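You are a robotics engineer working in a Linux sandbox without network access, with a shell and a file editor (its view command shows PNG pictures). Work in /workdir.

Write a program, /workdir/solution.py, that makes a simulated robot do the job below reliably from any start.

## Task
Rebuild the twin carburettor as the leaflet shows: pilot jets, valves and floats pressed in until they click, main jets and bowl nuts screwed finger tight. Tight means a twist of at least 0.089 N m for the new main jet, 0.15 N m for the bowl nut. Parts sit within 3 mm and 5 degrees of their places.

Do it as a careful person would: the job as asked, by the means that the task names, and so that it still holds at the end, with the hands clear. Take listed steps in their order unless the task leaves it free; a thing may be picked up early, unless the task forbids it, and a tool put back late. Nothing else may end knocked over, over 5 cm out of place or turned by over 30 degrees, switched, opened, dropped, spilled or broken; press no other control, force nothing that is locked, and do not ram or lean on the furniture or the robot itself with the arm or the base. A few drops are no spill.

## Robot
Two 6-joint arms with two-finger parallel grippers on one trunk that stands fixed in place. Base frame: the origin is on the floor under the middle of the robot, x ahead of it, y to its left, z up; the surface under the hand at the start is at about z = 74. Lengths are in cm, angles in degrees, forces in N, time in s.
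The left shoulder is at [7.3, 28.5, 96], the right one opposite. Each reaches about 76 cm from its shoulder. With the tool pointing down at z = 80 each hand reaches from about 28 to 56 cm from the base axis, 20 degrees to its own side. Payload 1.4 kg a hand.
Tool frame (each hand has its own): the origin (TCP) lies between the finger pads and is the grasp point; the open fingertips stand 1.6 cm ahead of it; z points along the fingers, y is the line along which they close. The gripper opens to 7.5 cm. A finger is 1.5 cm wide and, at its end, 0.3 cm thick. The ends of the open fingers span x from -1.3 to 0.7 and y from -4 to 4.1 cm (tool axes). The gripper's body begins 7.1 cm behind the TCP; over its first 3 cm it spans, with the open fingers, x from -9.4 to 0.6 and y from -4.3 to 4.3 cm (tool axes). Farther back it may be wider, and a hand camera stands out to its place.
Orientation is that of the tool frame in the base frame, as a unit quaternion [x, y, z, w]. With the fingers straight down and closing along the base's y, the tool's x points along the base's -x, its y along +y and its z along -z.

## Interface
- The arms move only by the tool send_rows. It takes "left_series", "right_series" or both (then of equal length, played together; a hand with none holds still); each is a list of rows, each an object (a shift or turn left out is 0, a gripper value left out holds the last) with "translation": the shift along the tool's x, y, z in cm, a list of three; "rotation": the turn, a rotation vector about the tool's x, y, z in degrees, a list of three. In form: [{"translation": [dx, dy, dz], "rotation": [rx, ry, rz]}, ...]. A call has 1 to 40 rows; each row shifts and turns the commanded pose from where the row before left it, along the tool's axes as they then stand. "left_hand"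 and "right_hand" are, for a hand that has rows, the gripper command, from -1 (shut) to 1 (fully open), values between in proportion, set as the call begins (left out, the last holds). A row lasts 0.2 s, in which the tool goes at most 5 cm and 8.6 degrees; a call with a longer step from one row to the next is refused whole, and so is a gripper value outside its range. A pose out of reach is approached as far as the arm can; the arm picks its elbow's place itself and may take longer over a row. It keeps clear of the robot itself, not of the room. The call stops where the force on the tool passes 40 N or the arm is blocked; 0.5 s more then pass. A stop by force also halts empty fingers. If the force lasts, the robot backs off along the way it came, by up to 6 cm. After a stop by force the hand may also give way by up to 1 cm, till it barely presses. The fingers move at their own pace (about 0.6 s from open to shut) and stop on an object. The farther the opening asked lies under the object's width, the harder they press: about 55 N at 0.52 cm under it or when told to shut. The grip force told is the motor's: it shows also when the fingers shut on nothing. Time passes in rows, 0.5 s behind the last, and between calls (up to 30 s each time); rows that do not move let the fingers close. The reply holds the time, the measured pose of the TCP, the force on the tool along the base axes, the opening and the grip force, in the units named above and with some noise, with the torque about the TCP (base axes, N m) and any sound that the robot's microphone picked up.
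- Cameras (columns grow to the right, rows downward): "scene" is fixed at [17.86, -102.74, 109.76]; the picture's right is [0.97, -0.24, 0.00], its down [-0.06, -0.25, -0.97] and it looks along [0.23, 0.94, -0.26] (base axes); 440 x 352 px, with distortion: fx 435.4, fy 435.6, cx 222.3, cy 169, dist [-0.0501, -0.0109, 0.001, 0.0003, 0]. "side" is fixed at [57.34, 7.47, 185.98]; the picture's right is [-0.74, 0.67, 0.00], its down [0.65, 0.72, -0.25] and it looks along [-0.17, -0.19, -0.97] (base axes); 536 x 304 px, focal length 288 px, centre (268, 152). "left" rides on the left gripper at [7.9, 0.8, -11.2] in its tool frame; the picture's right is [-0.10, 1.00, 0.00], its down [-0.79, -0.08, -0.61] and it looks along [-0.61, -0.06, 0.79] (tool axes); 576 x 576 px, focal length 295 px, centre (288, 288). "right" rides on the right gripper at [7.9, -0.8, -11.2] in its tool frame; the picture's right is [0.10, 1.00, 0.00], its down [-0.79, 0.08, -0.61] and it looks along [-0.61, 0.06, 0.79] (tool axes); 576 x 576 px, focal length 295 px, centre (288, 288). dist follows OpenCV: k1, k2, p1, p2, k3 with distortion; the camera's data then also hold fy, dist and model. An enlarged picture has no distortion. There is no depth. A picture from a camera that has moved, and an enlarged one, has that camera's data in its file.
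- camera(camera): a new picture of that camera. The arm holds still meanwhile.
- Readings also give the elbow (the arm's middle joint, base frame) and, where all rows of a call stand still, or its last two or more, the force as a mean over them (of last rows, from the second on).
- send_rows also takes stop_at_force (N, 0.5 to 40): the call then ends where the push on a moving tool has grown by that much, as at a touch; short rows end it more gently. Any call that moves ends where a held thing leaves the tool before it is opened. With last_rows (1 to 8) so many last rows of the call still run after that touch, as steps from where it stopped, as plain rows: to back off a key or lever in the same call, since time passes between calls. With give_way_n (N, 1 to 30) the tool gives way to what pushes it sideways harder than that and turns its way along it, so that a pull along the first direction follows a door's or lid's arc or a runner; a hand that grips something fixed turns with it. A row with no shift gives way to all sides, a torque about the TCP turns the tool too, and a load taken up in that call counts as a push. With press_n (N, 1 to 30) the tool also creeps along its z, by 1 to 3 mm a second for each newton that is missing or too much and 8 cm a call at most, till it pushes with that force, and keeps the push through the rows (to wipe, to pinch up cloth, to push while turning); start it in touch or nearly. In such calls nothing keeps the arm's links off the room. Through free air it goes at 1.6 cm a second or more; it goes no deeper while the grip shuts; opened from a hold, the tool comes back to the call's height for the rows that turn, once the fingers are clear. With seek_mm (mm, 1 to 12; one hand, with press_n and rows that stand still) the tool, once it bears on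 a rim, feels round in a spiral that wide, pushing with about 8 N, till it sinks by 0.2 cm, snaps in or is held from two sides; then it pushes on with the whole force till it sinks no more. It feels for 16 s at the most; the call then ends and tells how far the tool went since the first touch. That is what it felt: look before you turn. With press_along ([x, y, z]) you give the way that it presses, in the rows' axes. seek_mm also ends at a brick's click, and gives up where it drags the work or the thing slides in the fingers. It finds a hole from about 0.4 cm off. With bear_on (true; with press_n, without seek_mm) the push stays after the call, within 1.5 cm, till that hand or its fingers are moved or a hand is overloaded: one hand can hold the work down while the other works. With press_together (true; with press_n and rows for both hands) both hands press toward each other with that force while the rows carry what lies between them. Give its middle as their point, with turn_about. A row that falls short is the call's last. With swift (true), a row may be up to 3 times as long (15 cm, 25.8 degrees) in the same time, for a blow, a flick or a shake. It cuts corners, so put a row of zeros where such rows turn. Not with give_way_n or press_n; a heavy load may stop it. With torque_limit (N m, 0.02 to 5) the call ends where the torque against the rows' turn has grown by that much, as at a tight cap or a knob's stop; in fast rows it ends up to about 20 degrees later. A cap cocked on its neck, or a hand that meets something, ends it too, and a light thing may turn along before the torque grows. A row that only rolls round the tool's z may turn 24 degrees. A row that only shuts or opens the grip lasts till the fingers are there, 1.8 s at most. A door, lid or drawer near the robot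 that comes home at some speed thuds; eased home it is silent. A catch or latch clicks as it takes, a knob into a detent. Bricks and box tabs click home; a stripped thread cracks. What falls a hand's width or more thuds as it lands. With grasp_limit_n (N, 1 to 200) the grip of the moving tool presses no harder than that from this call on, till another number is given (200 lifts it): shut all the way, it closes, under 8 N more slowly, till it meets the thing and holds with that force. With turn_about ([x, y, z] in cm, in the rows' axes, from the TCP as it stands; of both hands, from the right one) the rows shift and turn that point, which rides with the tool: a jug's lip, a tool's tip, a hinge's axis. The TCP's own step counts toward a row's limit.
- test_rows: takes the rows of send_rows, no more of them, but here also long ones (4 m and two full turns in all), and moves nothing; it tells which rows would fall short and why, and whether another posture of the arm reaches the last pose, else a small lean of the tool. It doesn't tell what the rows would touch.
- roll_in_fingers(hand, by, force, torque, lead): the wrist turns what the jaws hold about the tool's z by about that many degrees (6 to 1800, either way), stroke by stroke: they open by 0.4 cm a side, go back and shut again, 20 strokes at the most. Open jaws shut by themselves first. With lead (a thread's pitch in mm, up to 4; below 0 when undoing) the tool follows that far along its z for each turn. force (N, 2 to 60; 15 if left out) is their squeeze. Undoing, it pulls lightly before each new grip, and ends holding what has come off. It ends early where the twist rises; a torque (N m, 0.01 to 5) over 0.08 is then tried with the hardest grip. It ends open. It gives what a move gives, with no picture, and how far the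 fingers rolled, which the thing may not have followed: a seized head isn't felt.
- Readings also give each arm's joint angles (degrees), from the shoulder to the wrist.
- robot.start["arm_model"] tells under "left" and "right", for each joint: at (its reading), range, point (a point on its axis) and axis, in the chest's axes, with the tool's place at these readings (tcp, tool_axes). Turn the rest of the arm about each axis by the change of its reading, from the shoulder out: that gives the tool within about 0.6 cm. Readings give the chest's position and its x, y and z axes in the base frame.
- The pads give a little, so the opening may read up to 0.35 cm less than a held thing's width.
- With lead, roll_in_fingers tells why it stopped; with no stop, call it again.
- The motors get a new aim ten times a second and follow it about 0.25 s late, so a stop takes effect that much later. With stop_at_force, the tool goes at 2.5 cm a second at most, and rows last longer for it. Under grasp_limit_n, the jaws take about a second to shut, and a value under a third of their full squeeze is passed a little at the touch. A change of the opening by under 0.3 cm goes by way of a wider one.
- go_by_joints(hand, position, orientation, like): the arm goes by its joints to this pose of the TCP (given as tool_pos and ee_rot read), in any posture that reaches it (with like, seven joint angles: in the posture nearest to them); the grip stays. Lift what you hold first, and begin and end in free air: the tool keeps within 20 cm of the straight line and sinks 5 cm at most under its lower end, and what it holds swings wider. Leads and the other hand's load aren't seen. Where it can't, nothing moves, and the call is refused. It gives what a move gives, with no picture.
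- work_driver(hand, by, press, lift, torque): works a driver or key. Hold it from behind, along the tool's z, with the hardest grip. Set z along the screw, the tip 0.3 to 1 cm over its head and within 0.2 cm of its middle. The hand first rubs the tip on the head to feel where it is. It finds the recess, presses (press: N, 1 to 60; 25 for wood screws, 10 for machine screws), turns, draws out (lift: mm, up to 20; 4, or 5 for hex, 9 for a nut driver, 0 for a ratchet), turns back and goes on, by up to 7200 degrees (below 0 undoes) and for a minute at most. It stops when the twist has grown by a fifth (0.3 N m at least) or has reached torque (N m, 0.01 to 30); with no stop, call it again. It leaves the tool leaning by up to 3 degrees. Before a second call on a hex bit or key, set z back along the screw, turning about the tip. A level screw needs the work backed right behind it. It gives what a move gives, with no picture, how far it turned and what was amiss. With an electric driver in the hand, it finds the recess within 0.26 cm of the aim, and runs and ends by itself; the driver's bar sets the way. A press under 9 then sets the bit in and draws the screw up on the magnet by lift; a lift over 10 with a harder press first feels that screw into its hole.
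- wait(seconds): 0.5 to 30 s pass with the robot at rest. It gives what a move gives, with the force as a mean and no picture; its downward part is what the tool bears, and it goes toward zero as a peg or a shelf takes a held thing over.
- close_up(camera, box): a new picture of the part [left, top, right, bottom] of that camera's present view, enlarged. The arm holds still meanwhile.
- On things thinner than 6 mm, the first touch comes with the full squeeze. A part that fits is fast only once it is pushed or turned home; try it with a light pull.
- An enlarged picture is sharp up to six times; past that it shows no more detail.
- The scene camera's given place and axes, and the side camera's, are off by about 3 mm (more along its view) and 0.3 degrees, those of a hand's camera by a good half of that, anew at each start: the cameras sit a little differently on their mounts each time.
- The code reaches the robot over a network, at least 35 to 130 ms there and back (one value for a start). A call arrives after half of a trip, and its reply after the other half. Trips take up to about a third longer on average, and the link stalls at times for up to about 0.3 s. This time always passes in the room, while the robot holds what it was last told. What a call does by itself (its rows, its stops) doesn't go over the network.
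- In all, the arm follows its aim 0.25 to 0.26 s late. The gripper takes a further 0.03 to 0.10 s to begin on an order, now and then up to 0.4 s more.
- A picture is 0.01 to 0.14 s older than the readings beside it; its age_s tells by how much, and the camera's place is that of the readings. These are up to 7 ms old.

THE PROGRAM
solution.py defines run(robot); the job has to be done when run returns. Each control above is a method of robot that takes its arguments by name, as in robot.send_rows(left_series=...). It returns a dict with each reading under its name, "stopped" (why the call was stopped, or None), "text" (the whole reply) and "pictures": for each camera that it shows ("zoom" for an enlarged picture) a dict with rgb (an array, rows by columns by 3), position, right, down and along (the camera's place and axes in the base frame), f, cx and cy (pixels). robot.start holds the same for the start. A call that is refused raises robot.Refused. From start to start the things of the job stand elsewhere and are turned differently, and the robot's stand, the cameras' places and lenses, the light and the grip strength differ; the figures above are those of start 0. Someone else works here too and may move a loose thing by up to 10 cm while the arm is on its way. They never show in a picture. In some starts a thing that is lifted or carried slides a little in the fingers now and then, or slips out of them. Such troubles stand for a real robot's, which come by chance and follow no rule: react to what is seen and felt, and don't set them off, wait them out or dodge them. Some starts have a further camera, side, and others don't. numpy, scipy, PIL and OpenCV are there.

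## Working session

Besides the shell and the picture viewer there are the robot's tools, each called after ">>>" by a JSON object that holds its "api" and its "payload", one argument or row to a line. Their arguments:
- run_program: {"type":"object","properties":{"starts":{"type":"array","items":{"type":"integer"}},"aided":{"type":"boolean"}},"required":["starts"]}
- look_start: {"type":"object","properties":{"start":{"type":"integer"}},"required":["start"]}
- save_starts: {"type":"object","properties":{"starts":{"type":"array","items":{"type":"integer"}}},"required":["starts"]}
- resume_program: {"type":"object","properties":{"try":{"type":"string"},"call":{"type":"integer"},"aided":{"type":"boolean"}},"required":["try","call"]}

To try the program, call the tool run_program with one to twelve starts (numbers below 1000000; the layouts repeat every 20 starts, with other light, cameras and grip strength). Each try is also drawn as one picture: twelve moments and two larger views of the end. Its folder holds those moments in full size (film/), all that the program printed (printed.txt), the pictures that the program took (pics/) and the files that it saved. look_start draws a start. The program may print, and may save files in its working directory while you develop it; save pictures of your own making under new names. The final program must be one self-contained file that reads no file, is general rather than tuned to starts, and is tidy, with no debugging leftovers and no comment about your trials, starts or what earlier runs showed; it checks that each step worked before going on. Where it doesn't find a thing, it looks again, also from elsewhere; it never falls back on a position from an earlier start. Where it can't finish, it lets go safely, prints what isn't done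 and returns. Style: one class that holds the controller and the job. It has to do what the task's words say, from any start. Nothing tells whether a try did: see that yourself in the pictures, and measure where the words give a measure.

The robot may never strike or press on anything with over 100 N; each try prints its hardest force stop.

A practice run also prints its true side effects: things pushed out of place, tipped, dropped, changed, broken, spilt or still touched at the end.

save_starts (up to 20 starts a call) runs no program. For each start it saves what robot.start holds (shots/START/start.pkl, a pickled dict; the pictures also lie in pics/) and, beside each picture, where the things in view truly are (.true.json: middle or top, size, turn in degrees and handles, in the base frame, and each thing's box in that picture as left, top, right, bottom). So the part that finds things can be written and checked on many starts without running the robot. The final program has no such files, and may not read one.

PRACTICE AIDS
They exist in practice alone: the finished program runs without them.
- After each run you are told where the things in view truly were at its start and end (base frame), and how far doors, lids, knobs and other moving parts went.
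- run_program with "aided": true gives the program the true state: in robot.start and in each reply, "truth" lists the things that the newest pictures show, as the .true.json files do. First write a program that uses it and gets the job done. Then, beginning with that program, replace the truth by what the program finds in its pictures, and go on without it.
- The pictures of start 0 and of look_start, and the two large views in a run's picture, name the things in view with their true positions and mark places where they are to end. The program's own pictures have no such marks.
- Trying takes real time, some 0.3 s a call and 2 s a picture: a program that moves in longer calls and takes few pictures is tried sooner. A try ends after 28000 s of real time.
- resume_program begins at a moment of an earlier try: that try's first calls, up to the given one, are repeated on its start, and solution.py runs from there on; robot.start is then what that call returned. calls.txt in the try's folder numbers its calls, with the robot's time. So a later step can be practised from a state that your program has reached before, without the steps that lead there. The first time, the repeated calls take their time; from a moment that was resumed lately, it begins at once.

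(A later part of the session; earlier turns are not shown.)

```bash
cd /workdir; cat src/i_handling.py
```

```text
    # ------------------------------------------------------------ keeping track of things

    def others(self, *apart):
        return [thing for thing in self.things if not any(thing is one for one in apart)]

    def loose(self, kind):
        return [thing for thing in self.things if thing.kind is kind and thing.chamber is None]

    def fitted(self, kind, chamber):
        return next((thing for thing in self.things if thing.kind is kind and thing.chamber == chamber), None)

    def lose(self, part, how):
        self.things = self.others(part)
        raise RuntimeError(f"the {part.kind.name} {how}")

    def seat_of(self, kind, chamber):
        return self.carb.pose @ CHAMBERS[chamber] @ kind.seat

    def own_seat(self, part):
        """The seat of a part that is in its chamber, turned about its axis as the part is."""
        return twisted_like(part.kind, self.seat_of(part.kind, part.chamber), part.pose)

    def large_seated(self, *apart):
        """The large parts on the carburettor, and the shape of its chambers with them."""
        large = [thing for thing in self.others(*apart) if thing.chamber is not None and not thing.kind.lying]
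        return large, assembly(tuple((thing.kind.name, thing.chamber) for thing in large))

    def move_carb(self, pose):
        change = pose @ inverse(self.carb.pose)
        self.carb.pose = pose
        for thing in self.things:
            if thing.chamber is not None:
                thing.pose = change @ thing.pose

    def search(self, wanted, attempt):
        """Looks over the bench for the things of the job, and then closely at doubtful spots for those still missing."""
        self.use(None)
        views = self.survey(min(attempt, 1))
        if self.carb is None:
            self.calibrate(views)
        for view in views:
            prepare(view)
        self.things = [thing for thing in self.things
                       if thing.kind.seat is None and thing.kind is not TRAY or thing.pose[2, 3] > BENCH + RIM - 2]
        if self.carb:
            found = [one for one in find_large(Record(**{**vars(CARB), "shape": self.large_seated()[1]}), views, self.things[:1])
                     if one.proof > 0.42 and one.pose[:3, 0] @ self.carb.pose[:3, 0] > 0]
            self.move_carb(max(found, key=lambda one: one.proof, default=self.carb).pose)
        spots = find_things(views, self.things)
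        del views
        self.trace("FOUND", [kind.name for kind in missing(self.things)], np.round(spots[:8], 1).tolist())
        self.carb = next((thing for thing in self.things if thing.kind is CARB), None)
        if self.carb is None:
            raise RuntimeError("the carburettor is not to be seen")
        ranks = [rank + 5 * sum(length(spot - old) < 1.5 for old in self.inspected) for rank, spot in enumerate(spots)]
        for count, spot in enumerate(spots[i] for i in np.argsort(ranks)):
            lacking = any(kind.lying for kind in missing(self.things))
            if lacking and count < (8 if self.loose(wanted) else 8 + 4 * attempt) and vacant(self.things, spot, 0.5):
                self.inspect(spot)
        self.save("search")

    def go_and_see(self, point, turned):
        """Brings a hand's camera near the point; gives that arm, or None where there is no such place."""
        vantage = best_vantage(self.arms.values(), self.things, point, turned)
        if vantage:
            self.travel(self.use(vantage.hand), vantage.tool, 7.5)
        return vantage and self.arms[vantage.hand]

    def inspect(self, spot):
        """Looks at the spot from two sides, and takes note of a small part that stands or lies there."""
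        views = [self.look(arm, spot, 9) for turned in (-45, 45) if (arm := self.go_and_see(spot, turned))]
        found = find_closely(spot, views, self.things) if views else []
        self.show("inspect", views, spot, found)
        admit(found, [], self.things, 0.52)
        self.inspected += [spot] if vacant(self.things, spot, 0.5) else []

    def locate(self, arm, part, radius):
        """Looks for a resting part within radius of where it is thought to be.

        Tells whether it is there, or None where that place is out of sight.
        """
        kind, middle = part.kind, middle_of(part)
        view, screens = self.look(arm, middle, kind.size + 2 * radius), screens_near(self.others(part), middle)
        if not in_sight(kind, part.pose, view, screens):
            self.trace("out of sight")
            return None
        found = find_again(part, view, radius, screens)
        self.show("locate", view, looks(kind, part.pose), part.pose, found)
        if found.share < 0.4 or kind is GASKET and not shows_green(view, found.pose):
            return False
        part.pose = squared(kind, found.pose)
        return True

    def locate_boards(self, arm, point):
        """Measures the pose of a board that is close to the point."""
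        for board in self.loose(TRAY):
            if clearance(TRAY.shape, board.pose, [point], 4) < 4 and (view := self.look(arm, point, 18)):
                found = fit(TRAY.shape, board.pose, [view], [0.3, 0.3, 0.1, 0.1, 0.1, 1], np.geomspace(0.6, 0.1, 6),
                            screens_near(self.others(board), point))
                self.show("board", view, TRAY.shape, board.pose, found)
                if found.share > 0.3:
                    board.pose = found.pose

    def locate_carb(self, arm, chamber, width, *unproved):
        """Measures the carburettor's pose from the edges of its chambers and of the large parts on them."""
        middle, (large, shape) = (self.carb.pose @ CHAMBERS[chamber])[:3, 3], self.large_seated(*unproved)
        screens = screens_near(self.others(self.carb, arm.held, *large), middle)
        if arm.held:
            screens.append((arm.held.kind.shape, arm.tool @ arm.held.grip, 0.05))
        level = shift(*middle[:2], BENCH + RIM) @ turn("z", heading(self.carb.pose[:3, 0]))
        for reach, yaws, size in ((0.8, (0,), width), (3, range(-6, 7, 2), max(width, 24))):
            view = self.look(arm, middle, size)
            found = match(shape, [level @ turn("z", yaw) @ inverse(CHAMBERS[chamber]) for yaw in yaws], view, reach,
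                          [0.3, 0.3, 0.2, 0.4, 0.4, 1], screens)
            self.show("carb", view, shape, self.carb.pose, found)
            if found.share > 0.4:
                self.move_carb(found.pose)
                return
        raise RuntimeError("the carburettor is not where it was")

    def locate_held(self, arm):
        """Measures how the part lies in the fingers, unless other things hide it."""
        part, kind = arm.held, arm.held.kind
        middle = apply(arm.tool @ part.grip, kind.middle)
        screens = screens_near(self.others(part), middle)
        for margin, most in ((0.8, 24), (2.0, 60)) if arm.opening > part.width / 2 else ():
            view = self.look(arm, middle, kind.size + 2 * margin)
            if not in_sight(kind, view.tool @ part.grip, view, screens):
                return
            poses = [view.tool @ shift(*PAD) @ turn("y", swung) @ shift(*-PAD) @ part.grip
                     for swung in sorted(range(-most, most + 1, 6), key=abs)]
            found = match(kind.shape, poses, view, margin, [0.2, 0.2, 0.2, 1.5, 1.5, 3 if kind.period else 0],
                          screens, 1.25)
            self.show("held", view, kind.shape, view.tool @ part.grip, found)
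            if found.share > 0.4:
                part.grip = inverse(view.tool) @ found.pose
                return
        raise RuntimeError(f"the {kind.name} is not seen in the hand")

    # ------------------------------------------------------------ handling

    def travel(self, arm, goal, opening=None):
        self.send(arm, route(arm, goal, self.others(arm.held), max(arm.opening, opening or 0)), opening, rest=2)

    def use(self, hand):
        """Parks the other arm and gives this one."""
        for arm in self.arms.values():
            parked = self.outlook(arm, *PARKED)
            if arm.hand != hand and length(arm.tool[:3, 3] - parked[:3, 3]) > 6:
                self.travel(arm, parked)
        return self.arms.get(hand)

    def arm_at_work(self):
        return min(self.arms.values(), key=lambda arm: length((arm.tool - self.carb.pose)[:3, 3]))

    def settle(self, arm, goal, tolerance, depth=0.2):
        """Small moves until the pads or the held part's pins are within tolerance (cm) sideways and depth in height.

        Each move lands a little at random, so the demand is eased from one to the next.
        """
        marks, wound = apply(arm.held.grip, arm.held.kind.pins) if arm.held else PAD[None], np.zeros(6)
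        for attempt in itertools.count():
            errors, ease = apply(goal, marks) - apply(arm.tool, marks), 0.015 * max(0, attempt - 1)
            if length(errors[:, :2]).max() < tolerance + ease and abs(errors[:, 2]).max() < depth + ease:
                self.trace("settled", attempt, errors[0])
                return
            if attempt > 12 or length((forward(arm.hand, arm.joints + wound) - arm.read)[:3, 3]) > 2:
                arm.command = arm.joints + wound
                raise RuntimeError("something holds the hand up")
            aim = nudged(arm.tool, offset(arm.tool, goal) * (0.85 if attempt else 1))
            self.send(arm, [aim], pace=0.6)
            wound += read_joints(arm.hand, arm.trim, aim, arm.swing) - arm.joints

    def pick(self, arm, part, carry):
        """Takes the part up as planned; tells False where it has to be planned anew."""
        take, station, planned = carry.take, carry.start, part.pose
        hold = inverse(planned) @ take.tool
        clear = apply(planned, part.kind.shape.corners)[:, 2].max() - apply(take.tool, TIP)[:, 2].min() + 0.4
        self.travel(arm, raised(take.tool, station.lift), free_opening(station, take))
        if not self.locate(arm, part, 1.5):
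            self.lose(part, "is not where it was")
        if take.room < 0.5 and part.pose[2, 3] < BENCH + 2:
            self.locate_boards(arm, middle_of(part))
            station.scene = surroundings(self.others(part), middle_of(part), 28)
        if not alike(planned, part.pose, 0.7, 10) or room_at(station, take, part.pose @ hold) < min(0, take.room - 0.15):
            return False
        for height in (clear, 0.25):
            self.settle(arm, raised(part.pose @ hold, height), 0.1, 0.25)
        if self.locate(arm, part, 0.6) is False:
            raise RuntimeError(f"the {part.kind.name} is not seen between the fingers")
        self.settle(arm, part.pose @ hold, 0.06, 0.08)
        self.grasp(arm, part, take.width, part.kind.squeeze)
        self.send(arm, [raised(arm.tool, station.lift)], pace=0.8)
        return True

    def grasp(self, arm, part, width, force):
        """Shuts the fingers, which centre the part and turn a hexagon's flats to themselves."""
        grip = inverse(arm.tool) @ part.pose
        grip[1, 3] -= apply(grip, part.kind.middle)[1]
        part.grip, part.width = grip @ turn("z", heading(grip[1]) - 90 if part.kind.lying else 0), width
        self.send(arm, [], 0, rest=1, grasp_limit_n=force)
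        self.trace("shut", arm.opening, self.reading[arm.hand + "_gripper_force"], apply(inverse(part.grip), PAD))
        if not 0.8 * width - 0.1 < arm.opening < min(1.2 * width, width + 0.4):
            self.send(arm, [], max(width, arm.opening) + 0.5, rest=1)
            raise RuntimeError(f"the fingers missed the {part.kind.name}")
        arm.held = part

    def let_go(self, arm, spare, lift):
        """Opens the fingers and draws them up; where they jam, it tries other openings and rocks them a little."""
        part, tool = arm.held, arm.tool
        part.pose = squared(part.kind, tool @ part.grip)
        for attempt, less in enumerate((0, -0.05, 0.05, -0.12, 0.09, 0.14, -0.2, 0.07)):
            self.send(arm, [], part.width + spare - less, rest=1, grasp_limit_n=30)
            sways = circle(0.6, 0, 4)[[0, 2, 1, 3] if attempt else []]
            self.send(arm, [shift(*sway + lift * UP) @ tool for sway in (*sways, 0)], pace=0.6, rest=1, load=-0.5 * (1 + attempt))
            self.trace("rose", arm.tool[:3, 3] - tool[:3, 3], arm.opening)
            if arm.tool[2, 3] > tool[2, 3] + 0.6 * lift:
                arm.held = None
                return
        self.send(arm, [tool], pace=0.6)
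        raise RuntimeError(f"the fingers jam beside the {part.kind.name}")

    def bring(self, arm, station_at, pose):
        """Carries the held part until it hangs over the pose, however it lies or slides in the fingers."""
        part = arm.held
        for looked in range(5):
            station = station_at([arm], self.others(part), part.kind, pose, part)
            way = best_way(station, (arm.hand, 0))
            if way.cost == math.inf and looked:
                raise RuntimeError(f"the {part.kind.name} lies awkwardly in the fingers")
            if way.cost < math.inf:
                self.trace("bring", way.cost, way.room, np.degrees(backward(arm.hand, way.tool)).round())
                start, goal = arm.tool, raised(way.tool, station.lift)
                if not alike(start, goal, 0.6, 4):
                    self.travel(arm, goal)
                if looked and alike(start, goal, 1.2, 12):
                    return
            self.locate_held(arm)
        raise RuntimeError(f"the {part.kind.name} keeps sliding in the fingers")

    def over(self, arm, pose, height):
        """The tool pose that holds the part that high over the pose, or over the nearest one that looks the same."""
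        grip = arm.held.grip
        return raised(twisted_like(arm.held.kind, pose, arm.tool @ grip) @ inverse(grip), height)

    def height_over(self, arm, pose):
        pins = arm.held.kind.pins
        return float((apply(arm.tool @ arm.held.grip, pins) - apply(pose, pins))[:, 2].mean())

    def lower(self, arm, pose, height, most):
        """Lowers the held part step by step, bearing down with at most that many N; tells whether it got that low."""
        force = 0
        while (left := self.height_over(arm, pose)) > height and force <= most and not self.clicked:
            self.send(arm, [self.over(arm, pose, max(left - 0.45, height - 0.2))], pace=0.2, rest=1, load=force)
            self.trace("lower", force, self.rel(arm, pose))
            if self.height_over(arm, pose) > left - 0.15:
                force += 1.7
        return left <= height or self.clicked

    def put_down(self, arm, pose):
        part, self.clicked = arm.held, False
        self.settle(arm, self.over(arm, pose, 0.6), 0.15)
        self.lower(arm, pose, -1.2, 2)
        self.send(arm, [arm.tool], pace=0.6)
        self.let_go(arm, 0.8, 3)
        if self.locate(arm, part, 1.2) is False:
            self.lose(part, "did not stay where it was put")

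    def make_room(self, part):
        """Takes the board beside a part that no grip gets at by its rack, and slides it a little away."""
        board, move = best_slide(self.things, part)
        station = rest_station(self.arms.values(), self.others(board), TRAY, board.pose)
        way = cheapest_way(station)
        if way.cost == math.inf or self.slides == 2 or floor_at([board], middle_of(part)) > BENCH:
            self.lose(part, "cannot be brought to its seat")
        arm, self.slides = self.use(way.arm.hand), self.slides + 1
        self.travel(arm, raised(way.tool, station.lift), free_opening(station, way))
        self.settle(arm, way.tool, 0.15)
        self.send(arm, [], 0, rest=1, grasp_limit_n=25)
        self.attempt(lambda: self.send(arm, [shift(*move) @ arm.tool], pace=0.25))
        self.send(arm, [], way.width + 0.8, rest=1)
        self.send(arm, [raised(arm.tool, station.lift)], pace=0.8)
        board.pose = shift(*move) @ board.pose
        self.search(part.kind, 0)

    # ------------------------------------------------------------ fitting

    def insert(self, arm, chamber):
        """Sets the held part into its seat or onto its thread, trying a little aside where it stands on a rim."""
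        kind, self.clicked = arm.held.kind, False
        self.locate_carb(arm, chamber, kind.outlook + 3)
        seat = self.seat_of(kind, chamber)
        self.settle(arm, self.over(arm, seat, self.height_over(arm, seat) - 0.3), 0.15, 0.5)
        asides = np.vstack([circle(0, 0, 2), circle(0.12, 0, 4)[[2, 0, 1, 3]], circle(0.22, 0, 6)])
        for aside in apply(turn("z", heading(arm.tool[:3, 1]) - 90), asides):
            self.settle(arm, self.over(arm, shift(*aside) @ self.seat_of(kind, chamber), kind.entry + 0.5), 0.12)
            self.locate_carb(arm, chamber, kind.outlook)
            seat = shift(*aside) @ self.seat_of(kind, chamber)
            self.settle(arm, self.over(arm, seat, kind.entry + 0.25), 0.05)
            self.trace("hover", self.rel(arm, seat))
            if self.lower(arm, seat, kind.entry - kind.sink, 3.5) and self.push_home(arm, seat):
                return
            self.send(arm, [raised(arm.tool, kind.entry + 0.9 - self.height_over(arm, seat))], pace=0.5, rest=1)
            self.locate_held(arm)
        raise RuntimeError(f"the {kind.name} does not go in")

    def push_home(self, arm, seat):
        """Takes a part that has entered down to its stop; one that has to click is pushed harder until it does."""
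        kind = arm.held.kind
        for force in range(4, kind.push + 1, 3) if kind.push else () if kind is GASKET else (0, 3):
            self.send(arm, [self.over(arm, seat, kind.thread)], pace=0.3, rest=3, load=force)
            self.trace("press", force, self.rel(arm, seat))
            if self.clicked:
                break
        self.send(arm, [arm.tool], pace=0.6)
        return self.clicked or not kind.push

    def check_seated(self, arm, part):
        """Sees that the part sits in its place, looking from elsewhere too before it concludes that it doesn't.

        One that merely stands too high stays assigned to its chamber; one that is farther off counts as loose again.
        """
        kind, chamber, error, part.done = part.kind, part.chamber, None, False
        top = apply(self.own_seat(part), (0, 0, kind.height + 0.05 if kind.lying else 4.5))
        for turned in (None, -45, 45, -75, 75):
            arm = arm if turned is None else self.go_and_see(top, turned)
            if arm:
                self.locate_carb(arm, chamber, kind.outlook + 3, part)
                part.pose = seat = self.own_seat(part)
                if self.locate(arm, part, 0.8) and part.pose[2, 3] > seat[2, 3] - 0.35:
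                    error = offset(seat @ shift(*kind.middle), part.pose @ shift(*kind.middle))
                    self.trace("SEATED?", error)
                    if length(error[:3]) < 0.3 and length(error[3:5]) < 5 and not (kind.push and error[2] > 0.15):
                        part.pose, part.done = seat, True
                        return
        if error is None:
            self.lose(part, "is not seen in its place")
        part.pose = nudged(self.own_seat(part) @ shift(*kind.middle), error) @ shift(*-kind.middle)
        part.chamber = chamber if length(error[:2]) < 0.3 and length(error[3:5]) < 8 else None
        raise RuntimeError(f"the {kind.name} does not sit in its place")

    def press_again(self, part):
        """Grips a part that stands too high in its seat and pushes it home once more; gives the arm that holds it."""
        kind, self.clicked = part.kind, False
        station = seat_station(self.arms.values(), self.others(part), kind, self.own_seat(part))
        way = cheapest_way(station)
        if way.cost == math.inf:
            raise RuntimeError(f"no hand has room to press the {kind.name}")
        arm, hold, proud = self.use(way.arm.hand), inverse(station.pose) @ way.tool, (part.pose - station.pose)[2, 3]
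        self.travel(arm, raised(way.tool, station.lift), way.width + max(0.35, kind.release))
        for height, tolerance in ((0.9, 0.12), (0, 0.07)):
            self.locate_carb(arm, part.chamber, kind.outlook + 3, part)
            self.settle(arm, raised(self.own_seat(part) @ hold, proud + height), tolerance, tolerance + 0.03)
        if not self.attempt(self.grasp, arm, part, way.width, kind.squeeze):
            self.lose(part, "is not felt in its seat")
        self.push_home(arm, self.own_seat(part))
        return arm

    def take_head(self, part):
        """Grips a part that stands on its thread, where the hand has the longest stroke before it."""
        kind, seat = part.kind, self.own_seat(part)
        part.pose = raised(seat, np.clip(part.pose[2, 3] - seat[2, 3], 0, kind.thread))
        plan = best_strokes(self.arms.values(), self.others(part), kind, part.pose)
        if plan.hand is None:
            raise RuntimeError(f"no hand has room to turn the {kind.name}")
        arm = self.use(plan.hand)
        self.travel(arm, raised(plan.tool, 1.6), kind.holds[0][2] + 1.2)
        for height, tolerance in ((0.3, 0.15), (0, 0.07)):
            if not self.locate(arm, part, 0.6):
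                raise RuntimeError(f"the {kind.name} is not seen on its thread")
            yaw = heading(arm.tool[:3, 1]) - 90 - heading(part.pose[:3, 0])
            hold = hold_pose(kind.holds[0], yaw - wrap(yaw, 60), plan.pitch)
            self.settle(arm, raised(part.pose @ hold, height), tolerance, tolerance + 0.03)
        self.grasp(arm, part, kind.holds[0][2], 50)
        return arm

    def stroke(self, arm):
        """Turns the held part clockwise as far as the arm can; tells by how much, and if it bore its full twist.

        The joints' friction sets the stop by torque off early, so the last degrees are made in steps, each read at rest.
        """
        twist, axis = arm.held.kind.twist, aimed(arm.tool @ arm.held.grip, UP)
        start, firm = self.over(arm, axis, 0), 0
        span = spin_range(arm, start, axis, -1, surroundings(self.others(arm.held), axis[:3, 3], 25), arm.opening)
        self.send(arm, [start], load=2)
        turned = span
        if not self.send(arm, [spun(start, axis, -degrees) for degrees in range(5, span + 1, 5)], load=2, torque_limit=twist):
            turned = wrap(heading(start[:3, 1]) - heading(arm.tool[:3, 1]) - 90) + 90
            while turned < span and firm < 2:
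                turned += 3
                self.send(arm, [spun(start, axis, -turned)], rest=2, load=2)
                firm = firm + 1 if self.reading[arm.hand + "_ft_torque"][2] > twist else 0
                self.trace("tighten", turned, self.reading[arm.hand + "_ft_torque"][2], arm.opening)
        self.trace("stroke", span, wrap(heading(start[:3, 1]) - heading(arm.tool[:3, 1]) - 90) + 90, self.rel(arm, self.seat_of(arm.held.kind, arm.held.chamber)))
        self.send(arm, [arm.tool])
        return turned, firm == 2

    def screw(self, arm):
        """Screws the held part, which stands on its thread, tight; gives the arm that made the last stroke.

        The threads take over two turns, so a part that is tight sooner has to prove so again in a fresh grip.
        """
        part, total, tight = arm.held, 0, False
        for _ in range(30):
            was_tight, (turned, tight) = tight, self.stroke(arm)
            total += turned
            self.let_go(arm, 1.2, 1.6)
            if tight and (was_tight or total > 900):
                return arm
            arm = self.take_head(part)
        raise RuntimeError(f"the {part.kind.name} does not get tight")
```

```bash
cd /workdir; cat src/g_planning.py src/d_things.py
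```

```text
from f_finding import *


# ---------------------------------------------------------------- planning

PAD = np.array([0.2, 0.0, 1.28])
TIP = np.array([[-0.38, 0.0, 1.6], [0.63, 0.0, 1.6]])
EYE = np.array([7.9, 0.0, -11.2])


def room(scene, arm, tool, opening, stroke=0):
    """The least distance between the scene, bench included, and the hand, whose fingers close by stroke."""
    least, wrist = math.inf, joint_frames(arm.hand, backward(arm.hand, tool))[3] @ shift(*LINKS[4][0])
    hand = hand_shape(round(opening, 1), round(stroke, 2))
    for shape, cloud, pose in ((hand, hand.cloud, tool), (WRIST.shape, WRIST.cloud, wrist)):
        points = apply(pose, cloud)
        lowest = points[:, 2].min()
        least = min(least, lowest - BENCH, clearance(scene, np.eye(4), points),
                    clearance(shape, pose, scene.cloud[scene.cloud[:, 2] > lowest - 1.5], 1.5))
    return least


def within_reach(hand, tool):
    """The joint angles for this pose, held a little inside their ranges."""
    return np.clip(backward(hand, tool), JOINT_RANGE[:, 0] + 0.1, JOINT_RANGE[:, 1] - 0.1)


def strain(arm, tool, lift):
    """How awkward it is for the arm to stand at this pose and lift (cm) over it; infinite out of reach."""
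    if length(tool[:3, 3] - ARM_BASE[arm.hand]) > 72:
        return math.inf
    margin = math.inf
    for pose in (raised(tool, lift), tool):
        joints = read_joints(arm.hand, arm.trim, pose)
        margin = min(margin, joint_margin(joints), (math.degrees(joints[2]) + 72) / 2.5)
        if margin < 2:
            return math.inf
    return 8 / min(margin, 16) + 2 * max(0.0, abs(joints[4]) - 0.7) + 2 * max(0.0, abs(joints[0]) - 1.0)


def hold_pose(hold, yaw, pitch):
    """The tool in the part's axes."""
    return turn("z", yaw) @ shift(*hold[0]) @ pointing(hold[1], pitch) @ shift(*-PAD)


@functools.lru_cache(maxsize=None)
def grips_for(name):
    """The ways in which the fingers can hold a part without touching the rest of it."""
    kind = next(kind for kind in (*LEAFLET_ORDER, TRAY) if kind.name == name)
    holds = [(hold, 0) for hold in kind.holds] + [(((0, 0, z), 0, width), 2.5) for z, width in kind.makeshifts]
    grips = [Record(tool=hold_pose(hold, 0, pitch), width=hold[2], cost=cost) for hold, cost in holds
             for pitch in range(-180, 180, 5) if pitch % 10 == 0 or 30 < abs(pitch) < 150 or kind is VALVE]
    return [grip for grip in grips if clearance(hand_shape(round(grip.width + 0.1, 1)), grip.tool, kind.shape.points) > 0]


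def make_station(arms, things, kind, pose, grips, **traits):
    """A place where a part is taken or left, with the ways in which each hand may reach it with each grip.

    traits: how high the hand comes and leaves over it (lift), how much wider (spare) and narrower (pinch) than
    the part the fingers may be there, the least room that they may have, the cost of not seeing the place from over it (blind), and the
    lean of the tool that counts as awkward.
    """
    ways, yaws = {}, range(0, 360, 180 if lies(kind, pose) else kind.period or (5 if len(grips) == 1 else 10))
    floor = apply(pose, kind.shape.corners)[:, 2].min() if lies(kind, pose) else 0
    for (number, grip), yaw in itertools.product(enumerate(grips), yaws):
        tool = pose @ turn("z", yaw) @ grip.tool
        lean = math.degrees(math.atan2(-tool[2, 0], -tool[2, 2]))
        for arm in arms if -58 < lean < 73 else ():
            tool = raised(tool, max(0.0, floor + 0.12 - apply(tool, TIP)[:, 2].min()))
            ways.setdefault((arm.hand, number), []).append(
                Record(arm=arm, tool=tool, width=grip.width, cost=grip.cost + ((lean - 8) / traits["lean"]) ** 2, strain=None, room=None))
    return Record(kind=kind, pose=pose, ways=ways, scene=surroundings(things, pose[:3, 3], 28), **traits)


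def present_grip(held):
    return held and [Record(tool=inverse(held.grip), width=held.width, cost=0)]


def rest_station(arms, things, kind, pose, held=None):
    return make_station(arms, things, kind, pose, present_grip(held) or grips_for(kind.name),
                        lift=2.5 if kind.lying else 3.2, spare=0.3 if kind.lying else 0.6, pinch=0.25, least=-0.15, blind=30, lean=22)


def seat_station(arms, things, kind, pose, held=None):
    grips = present_grip(held) or [grip for grip in grips_for(kind.name) if grip.cost == 0]
    return make_station(arms, things, kind, pose, grips, spare=0.2, pinch=0.05, least=-kind.graze * (3 if held else 1), blind=1.5, lean=20 - kind.push / 3,
                        lift=max(kind.entry + 1.2, (3 if kind.lying else 4.1) - kind.seat[2, 3]))


def room_at(station, way, tool):
    return room(station.scene, way.arm, tool, way.width + station.spare, station.spare + station.pinch)


def best_way(station, key):
    """The cheapest of a station's ways for one hand and grip; strain and room are counted in as they are needed."""
    while True:
        way = min(station.ways.get(key, ()), key=lambda way: way.cost, default=Record(cost=math.inf))
        if way.cost == math.inf or way.room is not None:
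            return way
        if way.strain is None:
            plumb = abs(way.tool[:2, 2] @ unit(way.tool[:2, 3] - ARM_BASE[key[0]][:2])) < 0.1
            way.strain = strain(way.arm, way.tool, station.lift) + 0.6 * plumb
            way.cost += way.strain + 5 * sum(alike(tool, way.tool, 4, 12) for tool in way.arm.mishaps)
            way.cost += 1.0 if way.arm.held and not alike(way.arm.tool, way.tool, math.inf, 11) else 0
            continue
        above = raised(way.tool, station.lift)
        way.room = room_at(station, way, way.tool)
        if way.room > station.least:
            way.room = min(way.room, room_at(station, way, above))
        blind = sum(share * hidden(station.scene, np.eye(4), apply(tool, EYE), apply(way.tool, [PAD]))[0]
                    for tool, share in ((above, 1), (way.tool, 0.1)))
        way.cost += 0.8 / (way.room - station.least + 0.05) + station.blind * blind if way.room > station.least else math.inf


def cheapest_way(station):
    return min((best_way(station, key) for key in station.ways), key=lambda way: way.cost)


def free_opening(station, way):
    """The widest opening at which the fingers keep about as clear of other things as of the part."""
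    least = min(0.0, way.room) - 0.02
    spares = (spare for spare in (1.4, 1.1, 0.8, 0.55) if room(station.scene, way.arm, way.tool, way.width + 1.6 * spare) > least)
    return min(7.5, way.width + next(spares, station.spare))


def best_carry(start, end, limit):
    """The cheapest grip, if under the limit, with which one hand takes a part at one station to the other."""
    def bound(key):
        return sum(min(way.cost for way in station.ways[key]) for station in (start, end))

    best = None
    for key in sorted(sorted(start.ways.keys() & end.ways.keys()), key=bound):
        if bound(key) < limit:
            take = best_way(start, key)
            if take.cost < limit and take.cost + (leave := best_way(end, key)).cost < limit:
                limit = take.cost + leave.cost
                best = Record(cost=limit, hand=key[0], start=start, end=end, take=take, leave=leave)
    return best


def free_poses(kind, things, lying):
    """Poses on, beside or between the boards in which the part can be set down clear of all else."""
    boards = [thing.pose for thing in things if thing.kind is TRAY]
    spots = [apply(board, (side * x, y, 0)) for board in boards for side in SIDES
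             for x, y in ((4.4, -9.6), (13.5, -9), (13.5, -2), (2, -4.5), (5, -0.5), (5, 6))]
    spots += [share * apply(boards[0], (0, y, 0)) + (1 - share) * apply(boards[-1], (0, y, 0))
              for share in (0.4, 0.5, 0.6) for y in (-9, -3) if len(boards) > 1]
    turns = [turn("z", yaw) for yaw in range(0, kind.period or 1, 30 if kind.period < 360 else 45)]
    turns += [turn("z", yaw) @ on_its_side(kind) for yaw in range(0, 360, 45) if lying and kind.lying]
    poses = []
    for spot in spots:
        floor, scene = floor_at(things, spot), surroundings(things, spot, 12)
        for pose in (shift(*spot[:2], floor) @ one for one in turns):
            cloud = apply(pose, kind.cloud)
            cloud[:, 2] = np.maximum(cloud[:, 2], floor + 0.7)
            if clearance(scene, np.eye(4), cloud) > 0.6 and (floor < BENCH + 1 or kind.lying and not lies(kind, pose)):
                poses.append(pose)
    return poses


def best_chain(arms, things, part, seat, relays):
    """The cheapest carries that bring a part to its seat; at a relay between two it is set down and taken anew."""
    kind, toll = part.kind, 7
    start, end = rest_station(arms, things, kind, part.pose), seat_station(arms, things, kind, seat)
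    best, chains, stops = Record(cost=150, carries=[]), [Record(cost=0, carries=[], end=start)], None
    for done in range(relays + 1):
        for chain in chains:
            if carry := best_carry(chain.end, end, best.cost - chain.cost):
                best = Record(cost=chain.cost + carry.cost, carries=chain.carries + [carry])
        if best.cost < (done + 2) * toll or done == relays:
            break
        stops = stops or [rest_station(arms, things, kind, pose) for pose in free_poses(kind, things, part.pose[2, 2] < 0.7)]
        starts, chains = sorted(chains, key=lambda chain: chain.cost)[:40], []
        for stop in stops:
            limit, cheapest = best.cost - 3, []
            for chain in starts:
                if carry := best_carry(chain.end, stop, limit - chain.cost - toll):
                    limit = chain.cost + toll + carry.cost
                    cheapest = [Record(cost=limit, carries=chain.carries + [carry], end=stop)]
            chains += cheapest
    return best


def best_refuge(arm, things):
    """The station and the way by which a hand most easily gets rid of what it holds."""
    part, options = arm.held, []
    for pose in free_poses(part.kind, things, True):
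        station = rest_station([arm], things, part.kind, pose, part)
        options.append((station, best_way(station, (arm.hand, 0))))
    if all(way.cost == math.inf for _, way in options):
        raise RuntimeError(f"there is no place for the {part.kind.name}")
    return min(options, key=lambda option: option[1].cost)


def best_slide(things, part):
    """The board nearest to a part, and the move of 2 cm that takes it farthest from the part and bumps nothing."""
    def worth(move):
        pose = shift(*move) @ board.pose
        return clearance(TRAY.shape, pose, [middle_of(part) + 1.5 * UP], 6) + 5 * clearance(TRAY.shape, pose, beside, 0.2)

    board = min((thing for thing in things if thing.kind is TRAY), key=lambda one: length((one.pose - part.pose)[:3, 3]),
                default=None)
    if board is None:
        raise RuntimeError(f"the {part.kind.name} cannot be brought to its seat")
    beside = np.vstack([apply(thing.pose, thing.kind.cloud) for thing in things
                        if floor_at([board], middle_of(thing)) == BENCH])
    return board, max(circle(2, 0, 8) @ board.pose[:3, :3].T * [1, 1, 0], key=worth)


def best_vantage(arms, things, point, turned):
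    """A hand and a pose from which its camera sees the point from near by, turned about that much to one side."""
    scene, options = surroundings(things, point, 30), []
    for arm, yaw, pitch, back in itertools.product(arms, range(-75, 76, 15), (0, 15, 30, 45), (9, 14, 20)):
        tool = shift(*point) @ pointing(heading(point - ARM_BASE[arm.hand]) + yaw, pitch) @ shift(-2, 0, -back)
        options.append((strain(arm, tool, 0) + abs(yaw - turned) / 20 + abs(pitch - 15) / 15 + back / 4, arm, tool))
    for cost, arm, tool in sorted(options, key=lambda option: option[0]):
        if cost < math.inf and room(scene, arm, tool, 7.5, 6) > 1.4 and not hidden(scene, np.eye(4), apply(tool, EYE), point + circle(0.45, 0, 6)).any():
            return Record(hand=arm.hand, tool=tool)
    return None


def route(arm, goal, things, opening):
    """Tool poses that lead to the goal, as low as the things on the way allow."""
    start = arm.tool
    scene = surroundings(things, (start[:3, 3] + goal[:3, 3]) / 2, length(start[:3, 3] - goal[:3, 3]) / 2 + 25)
    best = -math.inf, None
    for height in (0, 84, 89, 93, 97, 101, 105):
        knots = [within_reach(arm.hand, raised(end, height - end[2, 3])) for end in (start, goal) if end[2, 3] < height]
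        knots = [backward(arm.hand, start), *knots, backward(arm.hand, goal)]
        poses = [forward(arm.hand, joints) for a, b in zip(knots, knots[1:])
                 for joints in np.linspace(a, b, 2 + int(np.max(np.degrees(abs(b - a)) / [4, 5, 5, 7, 7, 8])))[1:]]
        worst = 0.0
        for pose in poses[:-1]:
            gap = room(scene, arm, pose, opening)
            if arm.held:
                load = apply(pose @ arm.held.grip, arm.held.kind.cloud[::3])
                gap = min(gap, clearance(scene, np.eye(4), load), load[:, 2].min() - BENCH)
            worst = min(worst, gap - min(1.4, *(0.3 * length(pose[:3, 3] - end[:3, 3]) for end in (start, goal))))
            if worst <= best[0]:
                break
        else:
            best = worst, poses
        if worst == 0:
            break
    return best[1]


def spin_range(arm, tool, about, way, scene, opening):
    """How far (degrees) the tool can be spun that way round."""
    least = min(0.0, room(scene, arm, tool, opening) - 0.1)
    for degrees in range(5, 200, 5):
        pose = spun(tool, about, way * degrees)
        if strain(arm, pose, 0.5) > 2.2 or degrees % 15 == 0 and room(scene, arm, pose, opening) < least:
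            return degrees - 5
    return degrees


def best_strokes(arms, things, kind, pose):
    """The hand and the pose from which it can give a screwed part its longest strokes."""
    scene, best = surroundings(things, pose[:3, 3], 25), Record(worth=-math.inf, hand=None)
    for arm, pitch in itertools.product(arms, range(0, 55, 5)):
        outward = heading(pose[:3, 3] - ARM_BASE[arm.hand]) - heading(pose[:3, 0])
        tool = pose @ hold_pose(kind.holds[0], outward, pitch)
        if strain(arm, tool, 2) < 2.2 and room(scene, arm, tool, kind.holds[0][2] + 1.4) > -0.05:
            back, forth = (spin_range(arm, tool, pose, way, scene, kind.holds[0][2] + 1.4) for way in (1, -1))
            worth = min(back + forth, (back + forth) // 60 * 60 + 15, 195) - 1.5 * pitch
            if back + forth >= 60 and worth > best.worth:
                best = Record(worth=worth, hand=arm.hand, tool=spun(tool, pose, back - (back + outward) % 60),
                              span=back + forth, pitch=pitch)
    return best
from c_vision import *


# ---------------------------------------------------------------- the things of the job

RIM = 10.8
RACK = 3.4
CHAMBERS = (shift(-5.5, 0, RIM), shift(5.5, 0, RIM))
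SIDES = (-1, 1)


def frame_pieces(low, high, at=np.eye(4)):
    """The rounded frame that a chamber's wall and a gasket have in common."""
    pieces = [loft([rounded(3.3, 4.2, 0.91, low), rounded(3.3, 4.2, 0.91, high), rounded(2.6, 3.5, 0.53, high),
                    rounded(2.6, 3.5, 0.53, low)], at, solid=False)]
    for half in (at, at @ turn("z", 180)):
        pieces += [block((2.6, 3.3), (-3.5, 3.5), (low, high), half, seen=False),
                   block((-2.6, 2.6), (3.5, 4.2), (low, high), half, seen=False)]
    return pieces


def ear_pieces(height):
    return [lathe([(0.65, 0), (0.65, height), (0.31, height), (0.31, 0)], shift(0, 4.65 * side)) for side in SIDES]


def chamber_pieces(at):
    pieces = frame_pieces(-0.8, 0, at) + [
        lathe([(0.635, -0.8), (0.635, 1.55), (0.585, 1.6), (0.505, 1.6), (0.395, 1.5)], at),
        lathe([(0.525, -0.8), (0.525, 0.6), (0.375, 0.6), (0.255, 0.5)], at @ shift(0, -1.8)),
        lathe([(0.685, -0.8), (0.685, 0), (0.525, 0), (0.415, -0.1)], at @ shift(0, 1.7)),
        block((-3.2, 3.2), (-4.1, 4.1), (-1.2, -0.8), at, 0.9, seen=False)]
    for side in SIDES:
        dowel, fork = at @ shift(0, 4.65 * side), at @ shift(0.95 * side, 3)
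        pieces += [lathe([(0.65, -0.78), (0.65, -0.05), (0.6, 0), (0.25, 0), (0.25, 0.945), (0.1, 1.1)], dowel),
                   block((-0.2, 0.2), (-0.375, 0.375), (-0.8, 0.98), fork),
                   block((-0.2, 0.2), (-0.375, -0.335), (0.98, 1.5), fork),
                   block((-0.2, 0.2), (0.335, 0.375), (0.98, 1.5), fork)]
    return pieces


def body_pieces():
    pieces = [block((-11.2, 11.2), (-7, 5.4), (0, 1.2)), block((-9, 9), (-4.5, 3), (4.5, 8), seen=False)]
    for side in SIDES:
        pieces += [lathe([(4.5, 1.2), (4.5, 2.5), (3, 4.2), (3.2, 9.6)], shift(5.5 * side), seen=False),
                   lathe([(2.5, -5.3), (3, 5.4)], shift(5.5 * side, 0, 6.5) @ turn("x", -90), seen=False)]
    return pieces


def float_pieces():
    rings = [rounded(0.66 - inset, 2.38 - inset, 0.51 - inset, z)
             for inset, z in ((0.175, 0), (0, 0.175), (0, 2.195), (0.175, 2.37))]
    return [loft(rings, shift(1.695 * side, -0.26)) for side in SIDES] + [
        block((-1.19, 1.19), (1.22, 2.07), (1.85, 2.07)), block((-0.6, 0.6), (2.07, 3.21), (1.87, 2.07)),
        lathe([(0.12, -1.18), (0.12, 1.18)], shift(0, 3, 1.98) @ turn("y", 90))]


def bowl_pieces():
    return ear_pieces(0.4) + [
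        loft([rounded(3.3, 4.2, 0.91, 0), rounded(3.3, 4.2, 0.91, 0.4), rounded(2.8, 3.7, 0.65, 0.4),
              *(rounded(2.8 - inset, 3.7 - inset, 0.65 - inset, z)
                for inset, z in ((0, 2.8), (0.04, 2.93), (0.13, 3.04), (0.28, 3.1)))]),
        lathe([(1.31, 3.1), (1.31, 3.5), (1.02, 3.5), (0.93, 3.41)]),
        block((-0.08, 0.08), (1.3, 3.05), (3.1, 3.3)), block((-0.08, 0.08), (-3.05, -1.3), (3.1, 3.3))]


def tray_pieces():
    return [block((-10, 10), (-12, 12), (0, 0.8)), block((-9, 9), (-11.2, -8.4), (0.8, 3.4)),
            lathe([(0.55, 0.8), (0.55, 2.1), (0.45, 2.2)], shift(5, -3.8)),
            *(block((0.8, 9.2), (y - 0.4, y + 0.4), (0.8, 1.8)) for y in (3.1, 8.5)),
            *(lathe([(radius, 3.39), (radius, 3.4)], shift(x, -9.8))
              for x, radius in ((-6.6, 0.41), (2.2, 0.27), (6.6, 0.42)))]


def finger_pieces(opening, levels, stroke=0):
    """levels: each a z of the tool with the finger's back and front edge and its inner and outer face there."""
    return [loft([rounded((front - back) / 2, (outer - inner) / 2 + stroke / 4, 0, z)
                  + [(front + back) / 2, side * (opening + inner + outer - stroke / 2) / 2, 0]
                  for z, back, front, inner, outer in levels]) for side in SIDES]


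def hand_shape(opening, stroke=0):
    """The space that the gripper and its camera take up while the fingers close by stroke from this opening."""
    reach = max(4.4, opening / 2 + 2.5)
    fingers = finger_pieces(opening, ((-6.2, -9.4, 0.7, 0.3, 2.4), (-5.1, -9.4, 0.7, 0.25, 2.4),
                                      (-3.5, -5.5, 0.7, 0.18, 1.5), (-2, -3.85, 0.7, 0.1, 1.0),
                                      (-0.42, -2.22, 0.7, 0.02, 0.62), (1.1, -0.8, 0.7, 0, 0.36),
                                      (1.6, -0.38, 0.63, 0, 0.27)), stroke)
    shape = make_shape(fingers + [
        block((-9.4, 0.7), (-reach, reach), (-8.3, -6.2)), lathe([(3, -20), (3, -8.3)], shift(-4.4)),
        block((-1.5, 8.5), (-1, 1), (-13, -12)), block((8.3, 10.5), (-2, 2), (-13.8, -11.4))], 0.15)
    tip = shape.points[:, 2] > -0.4
    shape.cloud = np.vstack([shape.corners[shape.corners[:, 2] > -7], shape.corners[shape.corners[:, 0] > 8],
                             shape.points[tip], thinned(shape.points[~tip], 2.2)])
    return shape


def fingertips(opening):
    shape = make_shape(finger_pieces(opening, ((-2, -3.85, 0.7, 0.2, 0.94), (-0.42, -2.22, 0.7, 0.02, 0.51),
                                               (1.4, -0.45, 0.7, -0.01, 0.19), (1.6, -0.1, 0.55, 0.03, 0.19))), 0.04)
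    tip = shape.points[:, 2] > -0.3
    shape.points, shape.tangents, shape.faces = shape.points[tip], shape.tangents[tip], shape.faces[tip]
    return contour_of(shape)


def make_kind(name, pieces, spacing, **traits):
    """A kind of thing, with its origin at its foot. The traits of a part are:

    seat: its place in a chamber. period: the turn after which it looks the same (0 if round).
    holds: where the pads may take it, each with the turn of the hand and the width there.
    makeshifts: heights and widths of further holds that only serve to move it about.
    squeeze: the grip (N). release: how far the fingers may open in the chamber.
    graze: how far the hand's outline, which is drawn generously, may overlap the chamber's at the seat.
    pins: the points that have to meet the chamber's holes, dowels or forks. entry: how far over its seat they first do.
    sink: how far it has to go on from there to count as entered. outlook: how wide a picture shows its seat's setting.
    push: the most that may be needed to click it in (N). twist: the torque that screws it tight, with a margin (N m).
    thread: how far over its seat the thread begins.
    lying: the height of its foot and its lean when it is on its side. hole: its place in a board's rack.
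    """
    shape = make_shape(pieces, spacing)
    low, high = shape.corners.min(0), shape.corners.max(0)
    cloud = np.vstack([thinned(shape.corners, 2 * spacing), thinned(shape.points[shape.sharp], 4 * spacing)])
    usual = {"seat": None, "period": 0, "makeshifts": [], "squeeze": 30, "release": 0.8, "graze": 0.15,
             "pins": [(0, 0, 0)], "sink": 0.4, "outlook": 8, "push": 0, "twist": 0, "thread": 0, "lying": None, "hole": None}
    return Record(name=name, pieces=pieces, shape=shape, contour=contour_of(shape), cloud=cloud,
                  middle=(low + high) / 2, height=high[2], size=length(high - low), **{**usual, **traits})


TUBE = make_kind("emulsion tube", [lathe([
    (0.26, 0), (0.375, 0.12), (0.375, 2.3), (0.55, 2.3), (0.55, 2.44), (0.52, 2.47), (0.55, 2.5), (0.55, 3.155),
    (0.52, 3.2), (0.375, 3.2), (0.275, 3.1)])], 0.04,
    seat=shift(0, 0, -0.7), holds=[((0, 0, 2.75), 0, 1.1)], makeshifts=[(0.4, 0.75), (1.4, 0.75), (3.2, 1.1)],
    release=0.3, entry=2.3, lying=(0.37, 85.6), hole=(-6.6, -9.8, RACK))
PILOT = make_kind("pilot jet", [lathe([
    (0.14, 0), (0.24, 0.1), (0.24, 1.2), (0.382, 1.2), (0.422, 1.24), (0.422, 2.155), (0.382, 2.2), (0.075, 2.2),
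    (0.075, 2.19)]), lathe([(0.26, 0.89), (0.26, 1.05)])], 0.04,
    seat=shift(0, -1.8, -0.6), holds=[((0, 0, 1.78), 0, 0.84)], makeshifts=[(0.4, 0.5), (2.15, 0.84)],
    release=0.3, entry=1.2, push=16, lying=(0.42, 90), hole=(2.2, -9.8, RACK))
VALVE = make_kind("float valve", [lathe([
    (0.28, 0), (0.4, 0.12), (0.4, 0.78), (0.46, 0.78), (0.5, 0.82), (0.5, 1.54), (0.46, 1.58), (0.16, 1.58),
    (0.16, 1.68), (0.1, 1.74)]), lathe([(0.415, 0.36), (0.415, 0.56)])], 0.04,
    seat=shift(0, 1.7, -0.78), holds=[((x, 0, 1.52), 0, 1.0) for x in (0, -0.13, 0.13)],
    makeshifts=[(0.12, 0.82), (1.15, 1.0), (1.65, 1.0)],
    release=0.14, graze=0.01, entry=0.78, sink=-0.1, push=22, lying=(0.5, 90), hole=(6.6, -9.8, RACK))
MAIN = make_kind("main jet", [
    lathe([(0.17, 0), (0.25, 0.08), (0.25, 0.6)]), lathe([(0.08, 1.49), (0.08, 1.5)]),
    loft([hexagon(0.78, 0.6), hexagon(0.9, 0.66), hexagon(0.9, 1.44), hexagon(0.78, 1.5)])], 0.04,
    seat=shift(0, 0, 1.9), period=60, holds=[((0, 0, 1.12), 0, 0.9)], makeshifts=[(0.1, 0.5), (1.5, 0.9)],
    entry=0.6, sink=0.2, twist=0.18, thread=0.24, lying=(0.45, 90), hole=(-2.2, -9.8, RACK))
FLOAT = make_kind(
    "float", float_pieces(), 0.1, seat=shift(0, 0, -0.75), period=360,
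    holds=[((0, 1.0, 1.4), 90 * side, 4.7) for side in SIDES], pins=[(0.95 * side, 3, 1.98) for side in SIDES],
    entry=0.75, sink=0.2, outlook=14, push=13)
GASKET = make_kind(
    "gasket", frame_pieces(0, 0.2) + ear_pieces(0.2), 0.1, seat=shift(), period=180, holds=[((0, 0, 0.15), 90, 6.6)],
    squeeze=6, pins=[(0, 4.65 * side, 0) for side in SIDES], entry=1.65, sink=1.25, outlook=16)
BOWL = make_kind(
    "bowl", bowl_pieces(), 0.12, seat=shift(0, 0, 0.2), period=180, holds=[((0, 0, 1.8), 90, 5.6)],
    pins=[(0, 4.65 * side, 0) for side in SIDES], entry=1.45, sink=1.0, outlook=40)
NUT = make_kind("bowl nut", [
    lathe([(0.85, 0), (0.9, 0.05), (0.9, 2.77), (1.25, 2.77), (1.25, 2.89), (1.21, 2.93)]),
    lathe([(0.74, 0), (0.74, 0.01)]), loft([hexagon(1.7, 2.93), hexagon(1.7, 3.86), hexagon(1.58, 3.93)])], 0.06,
    seat=shift(0, 0, 0.93), period=60, holds=[((0, 0, 3.45), 0, 1.7)], makeshifts=[(0.6, 1.8), (1.6, 1.8)],
    entry=2.77, outlook=16, twist=0.3, thread=0.46, lying=(0.89, 82.7))
LEAFLET_ORDER = (TUBE, PILOT, VALVE, MAIN, FLOAT, GASKET, BOWL, NUT)

CHAMBER_PIECES = [piece for at in CHAMBERS for piece in chamber_pieces(at)]
CARB = make_kind("carburettor", CHAMBER_PIECES + body_pieces(), 0.1, period=360)
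TRAY = make_kind("parts board", tray_pieces(), 0.3, period=360,
                 holds=[((x, -9.8, 2.6), yaw, 2.8) for x in (-4.4, 0, 2.2, 4.4) for yaw in (0, 180)])
LEAFLET = make_kind("leaflet", [block((0, 0.2), (-21, 21), (0, 30), shift(0, 0, 0.2) @ turn("y", 30))], 0.3, period=360)
STAND = make_kind("robot's stand", [block((-12, 16), (-43, 43), (83, 89))], 0.5)
WRIST = make_kind("wrist", [lathe([(4, 0), (4, 11)]), block((-11, 0), (-4, 4), (-3.6, 7))], 0.5)


def lies(kind, pose):
    return kind.lying is not None and abs(pose[2, 2]) < 0.7


def on_its_side(kind):
    return shift(-kind.height / 2, 0, kind.lying[0]) @ turn("y", kind.lying[1])


def squared(kind, pose):
    """The pose of a part that lies, rolled so that its x points down: the fingers will roll it as they need."""
    return pose @ turn("z", heading(-pose[2, :2])) if lies(kind, pose) else pose


def twisted_like(kind, pose, other):
    """The pose, turned about its axis as near to the other as will do just as well for that kind."""
    twist = heading((inverse(pose) @ aimed(other, pose[:3, 2]))[:3, 0])
    return pose @ turn("z", twist - wrap(twist, kind.period) if kind.period >= 180 else twist)


def looks(kind, pose):
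    """The edges to look for: on a turned part that lies, the shine runs lengthwise and drowns the creases."""
    return kind.contour if lies(kind, pose) else kind.shape


@functools.lru_cache(maxsize=2)
def assembly(seated):
    """The chambers with their large parts, given as pairs of a name and a chamber."""
    return make_shape(CHAMBER_PIECES + [
        loft(piece.rings, CHAMBERS[chamber] @ kind.seat @ piece.at, piece.seen, piece.solid)
        for kind in LEAFLET_ORDER for chamber in (0, 1) if (kind.name, chamber) in seated for piece in kind.pieces], 0.08)
```

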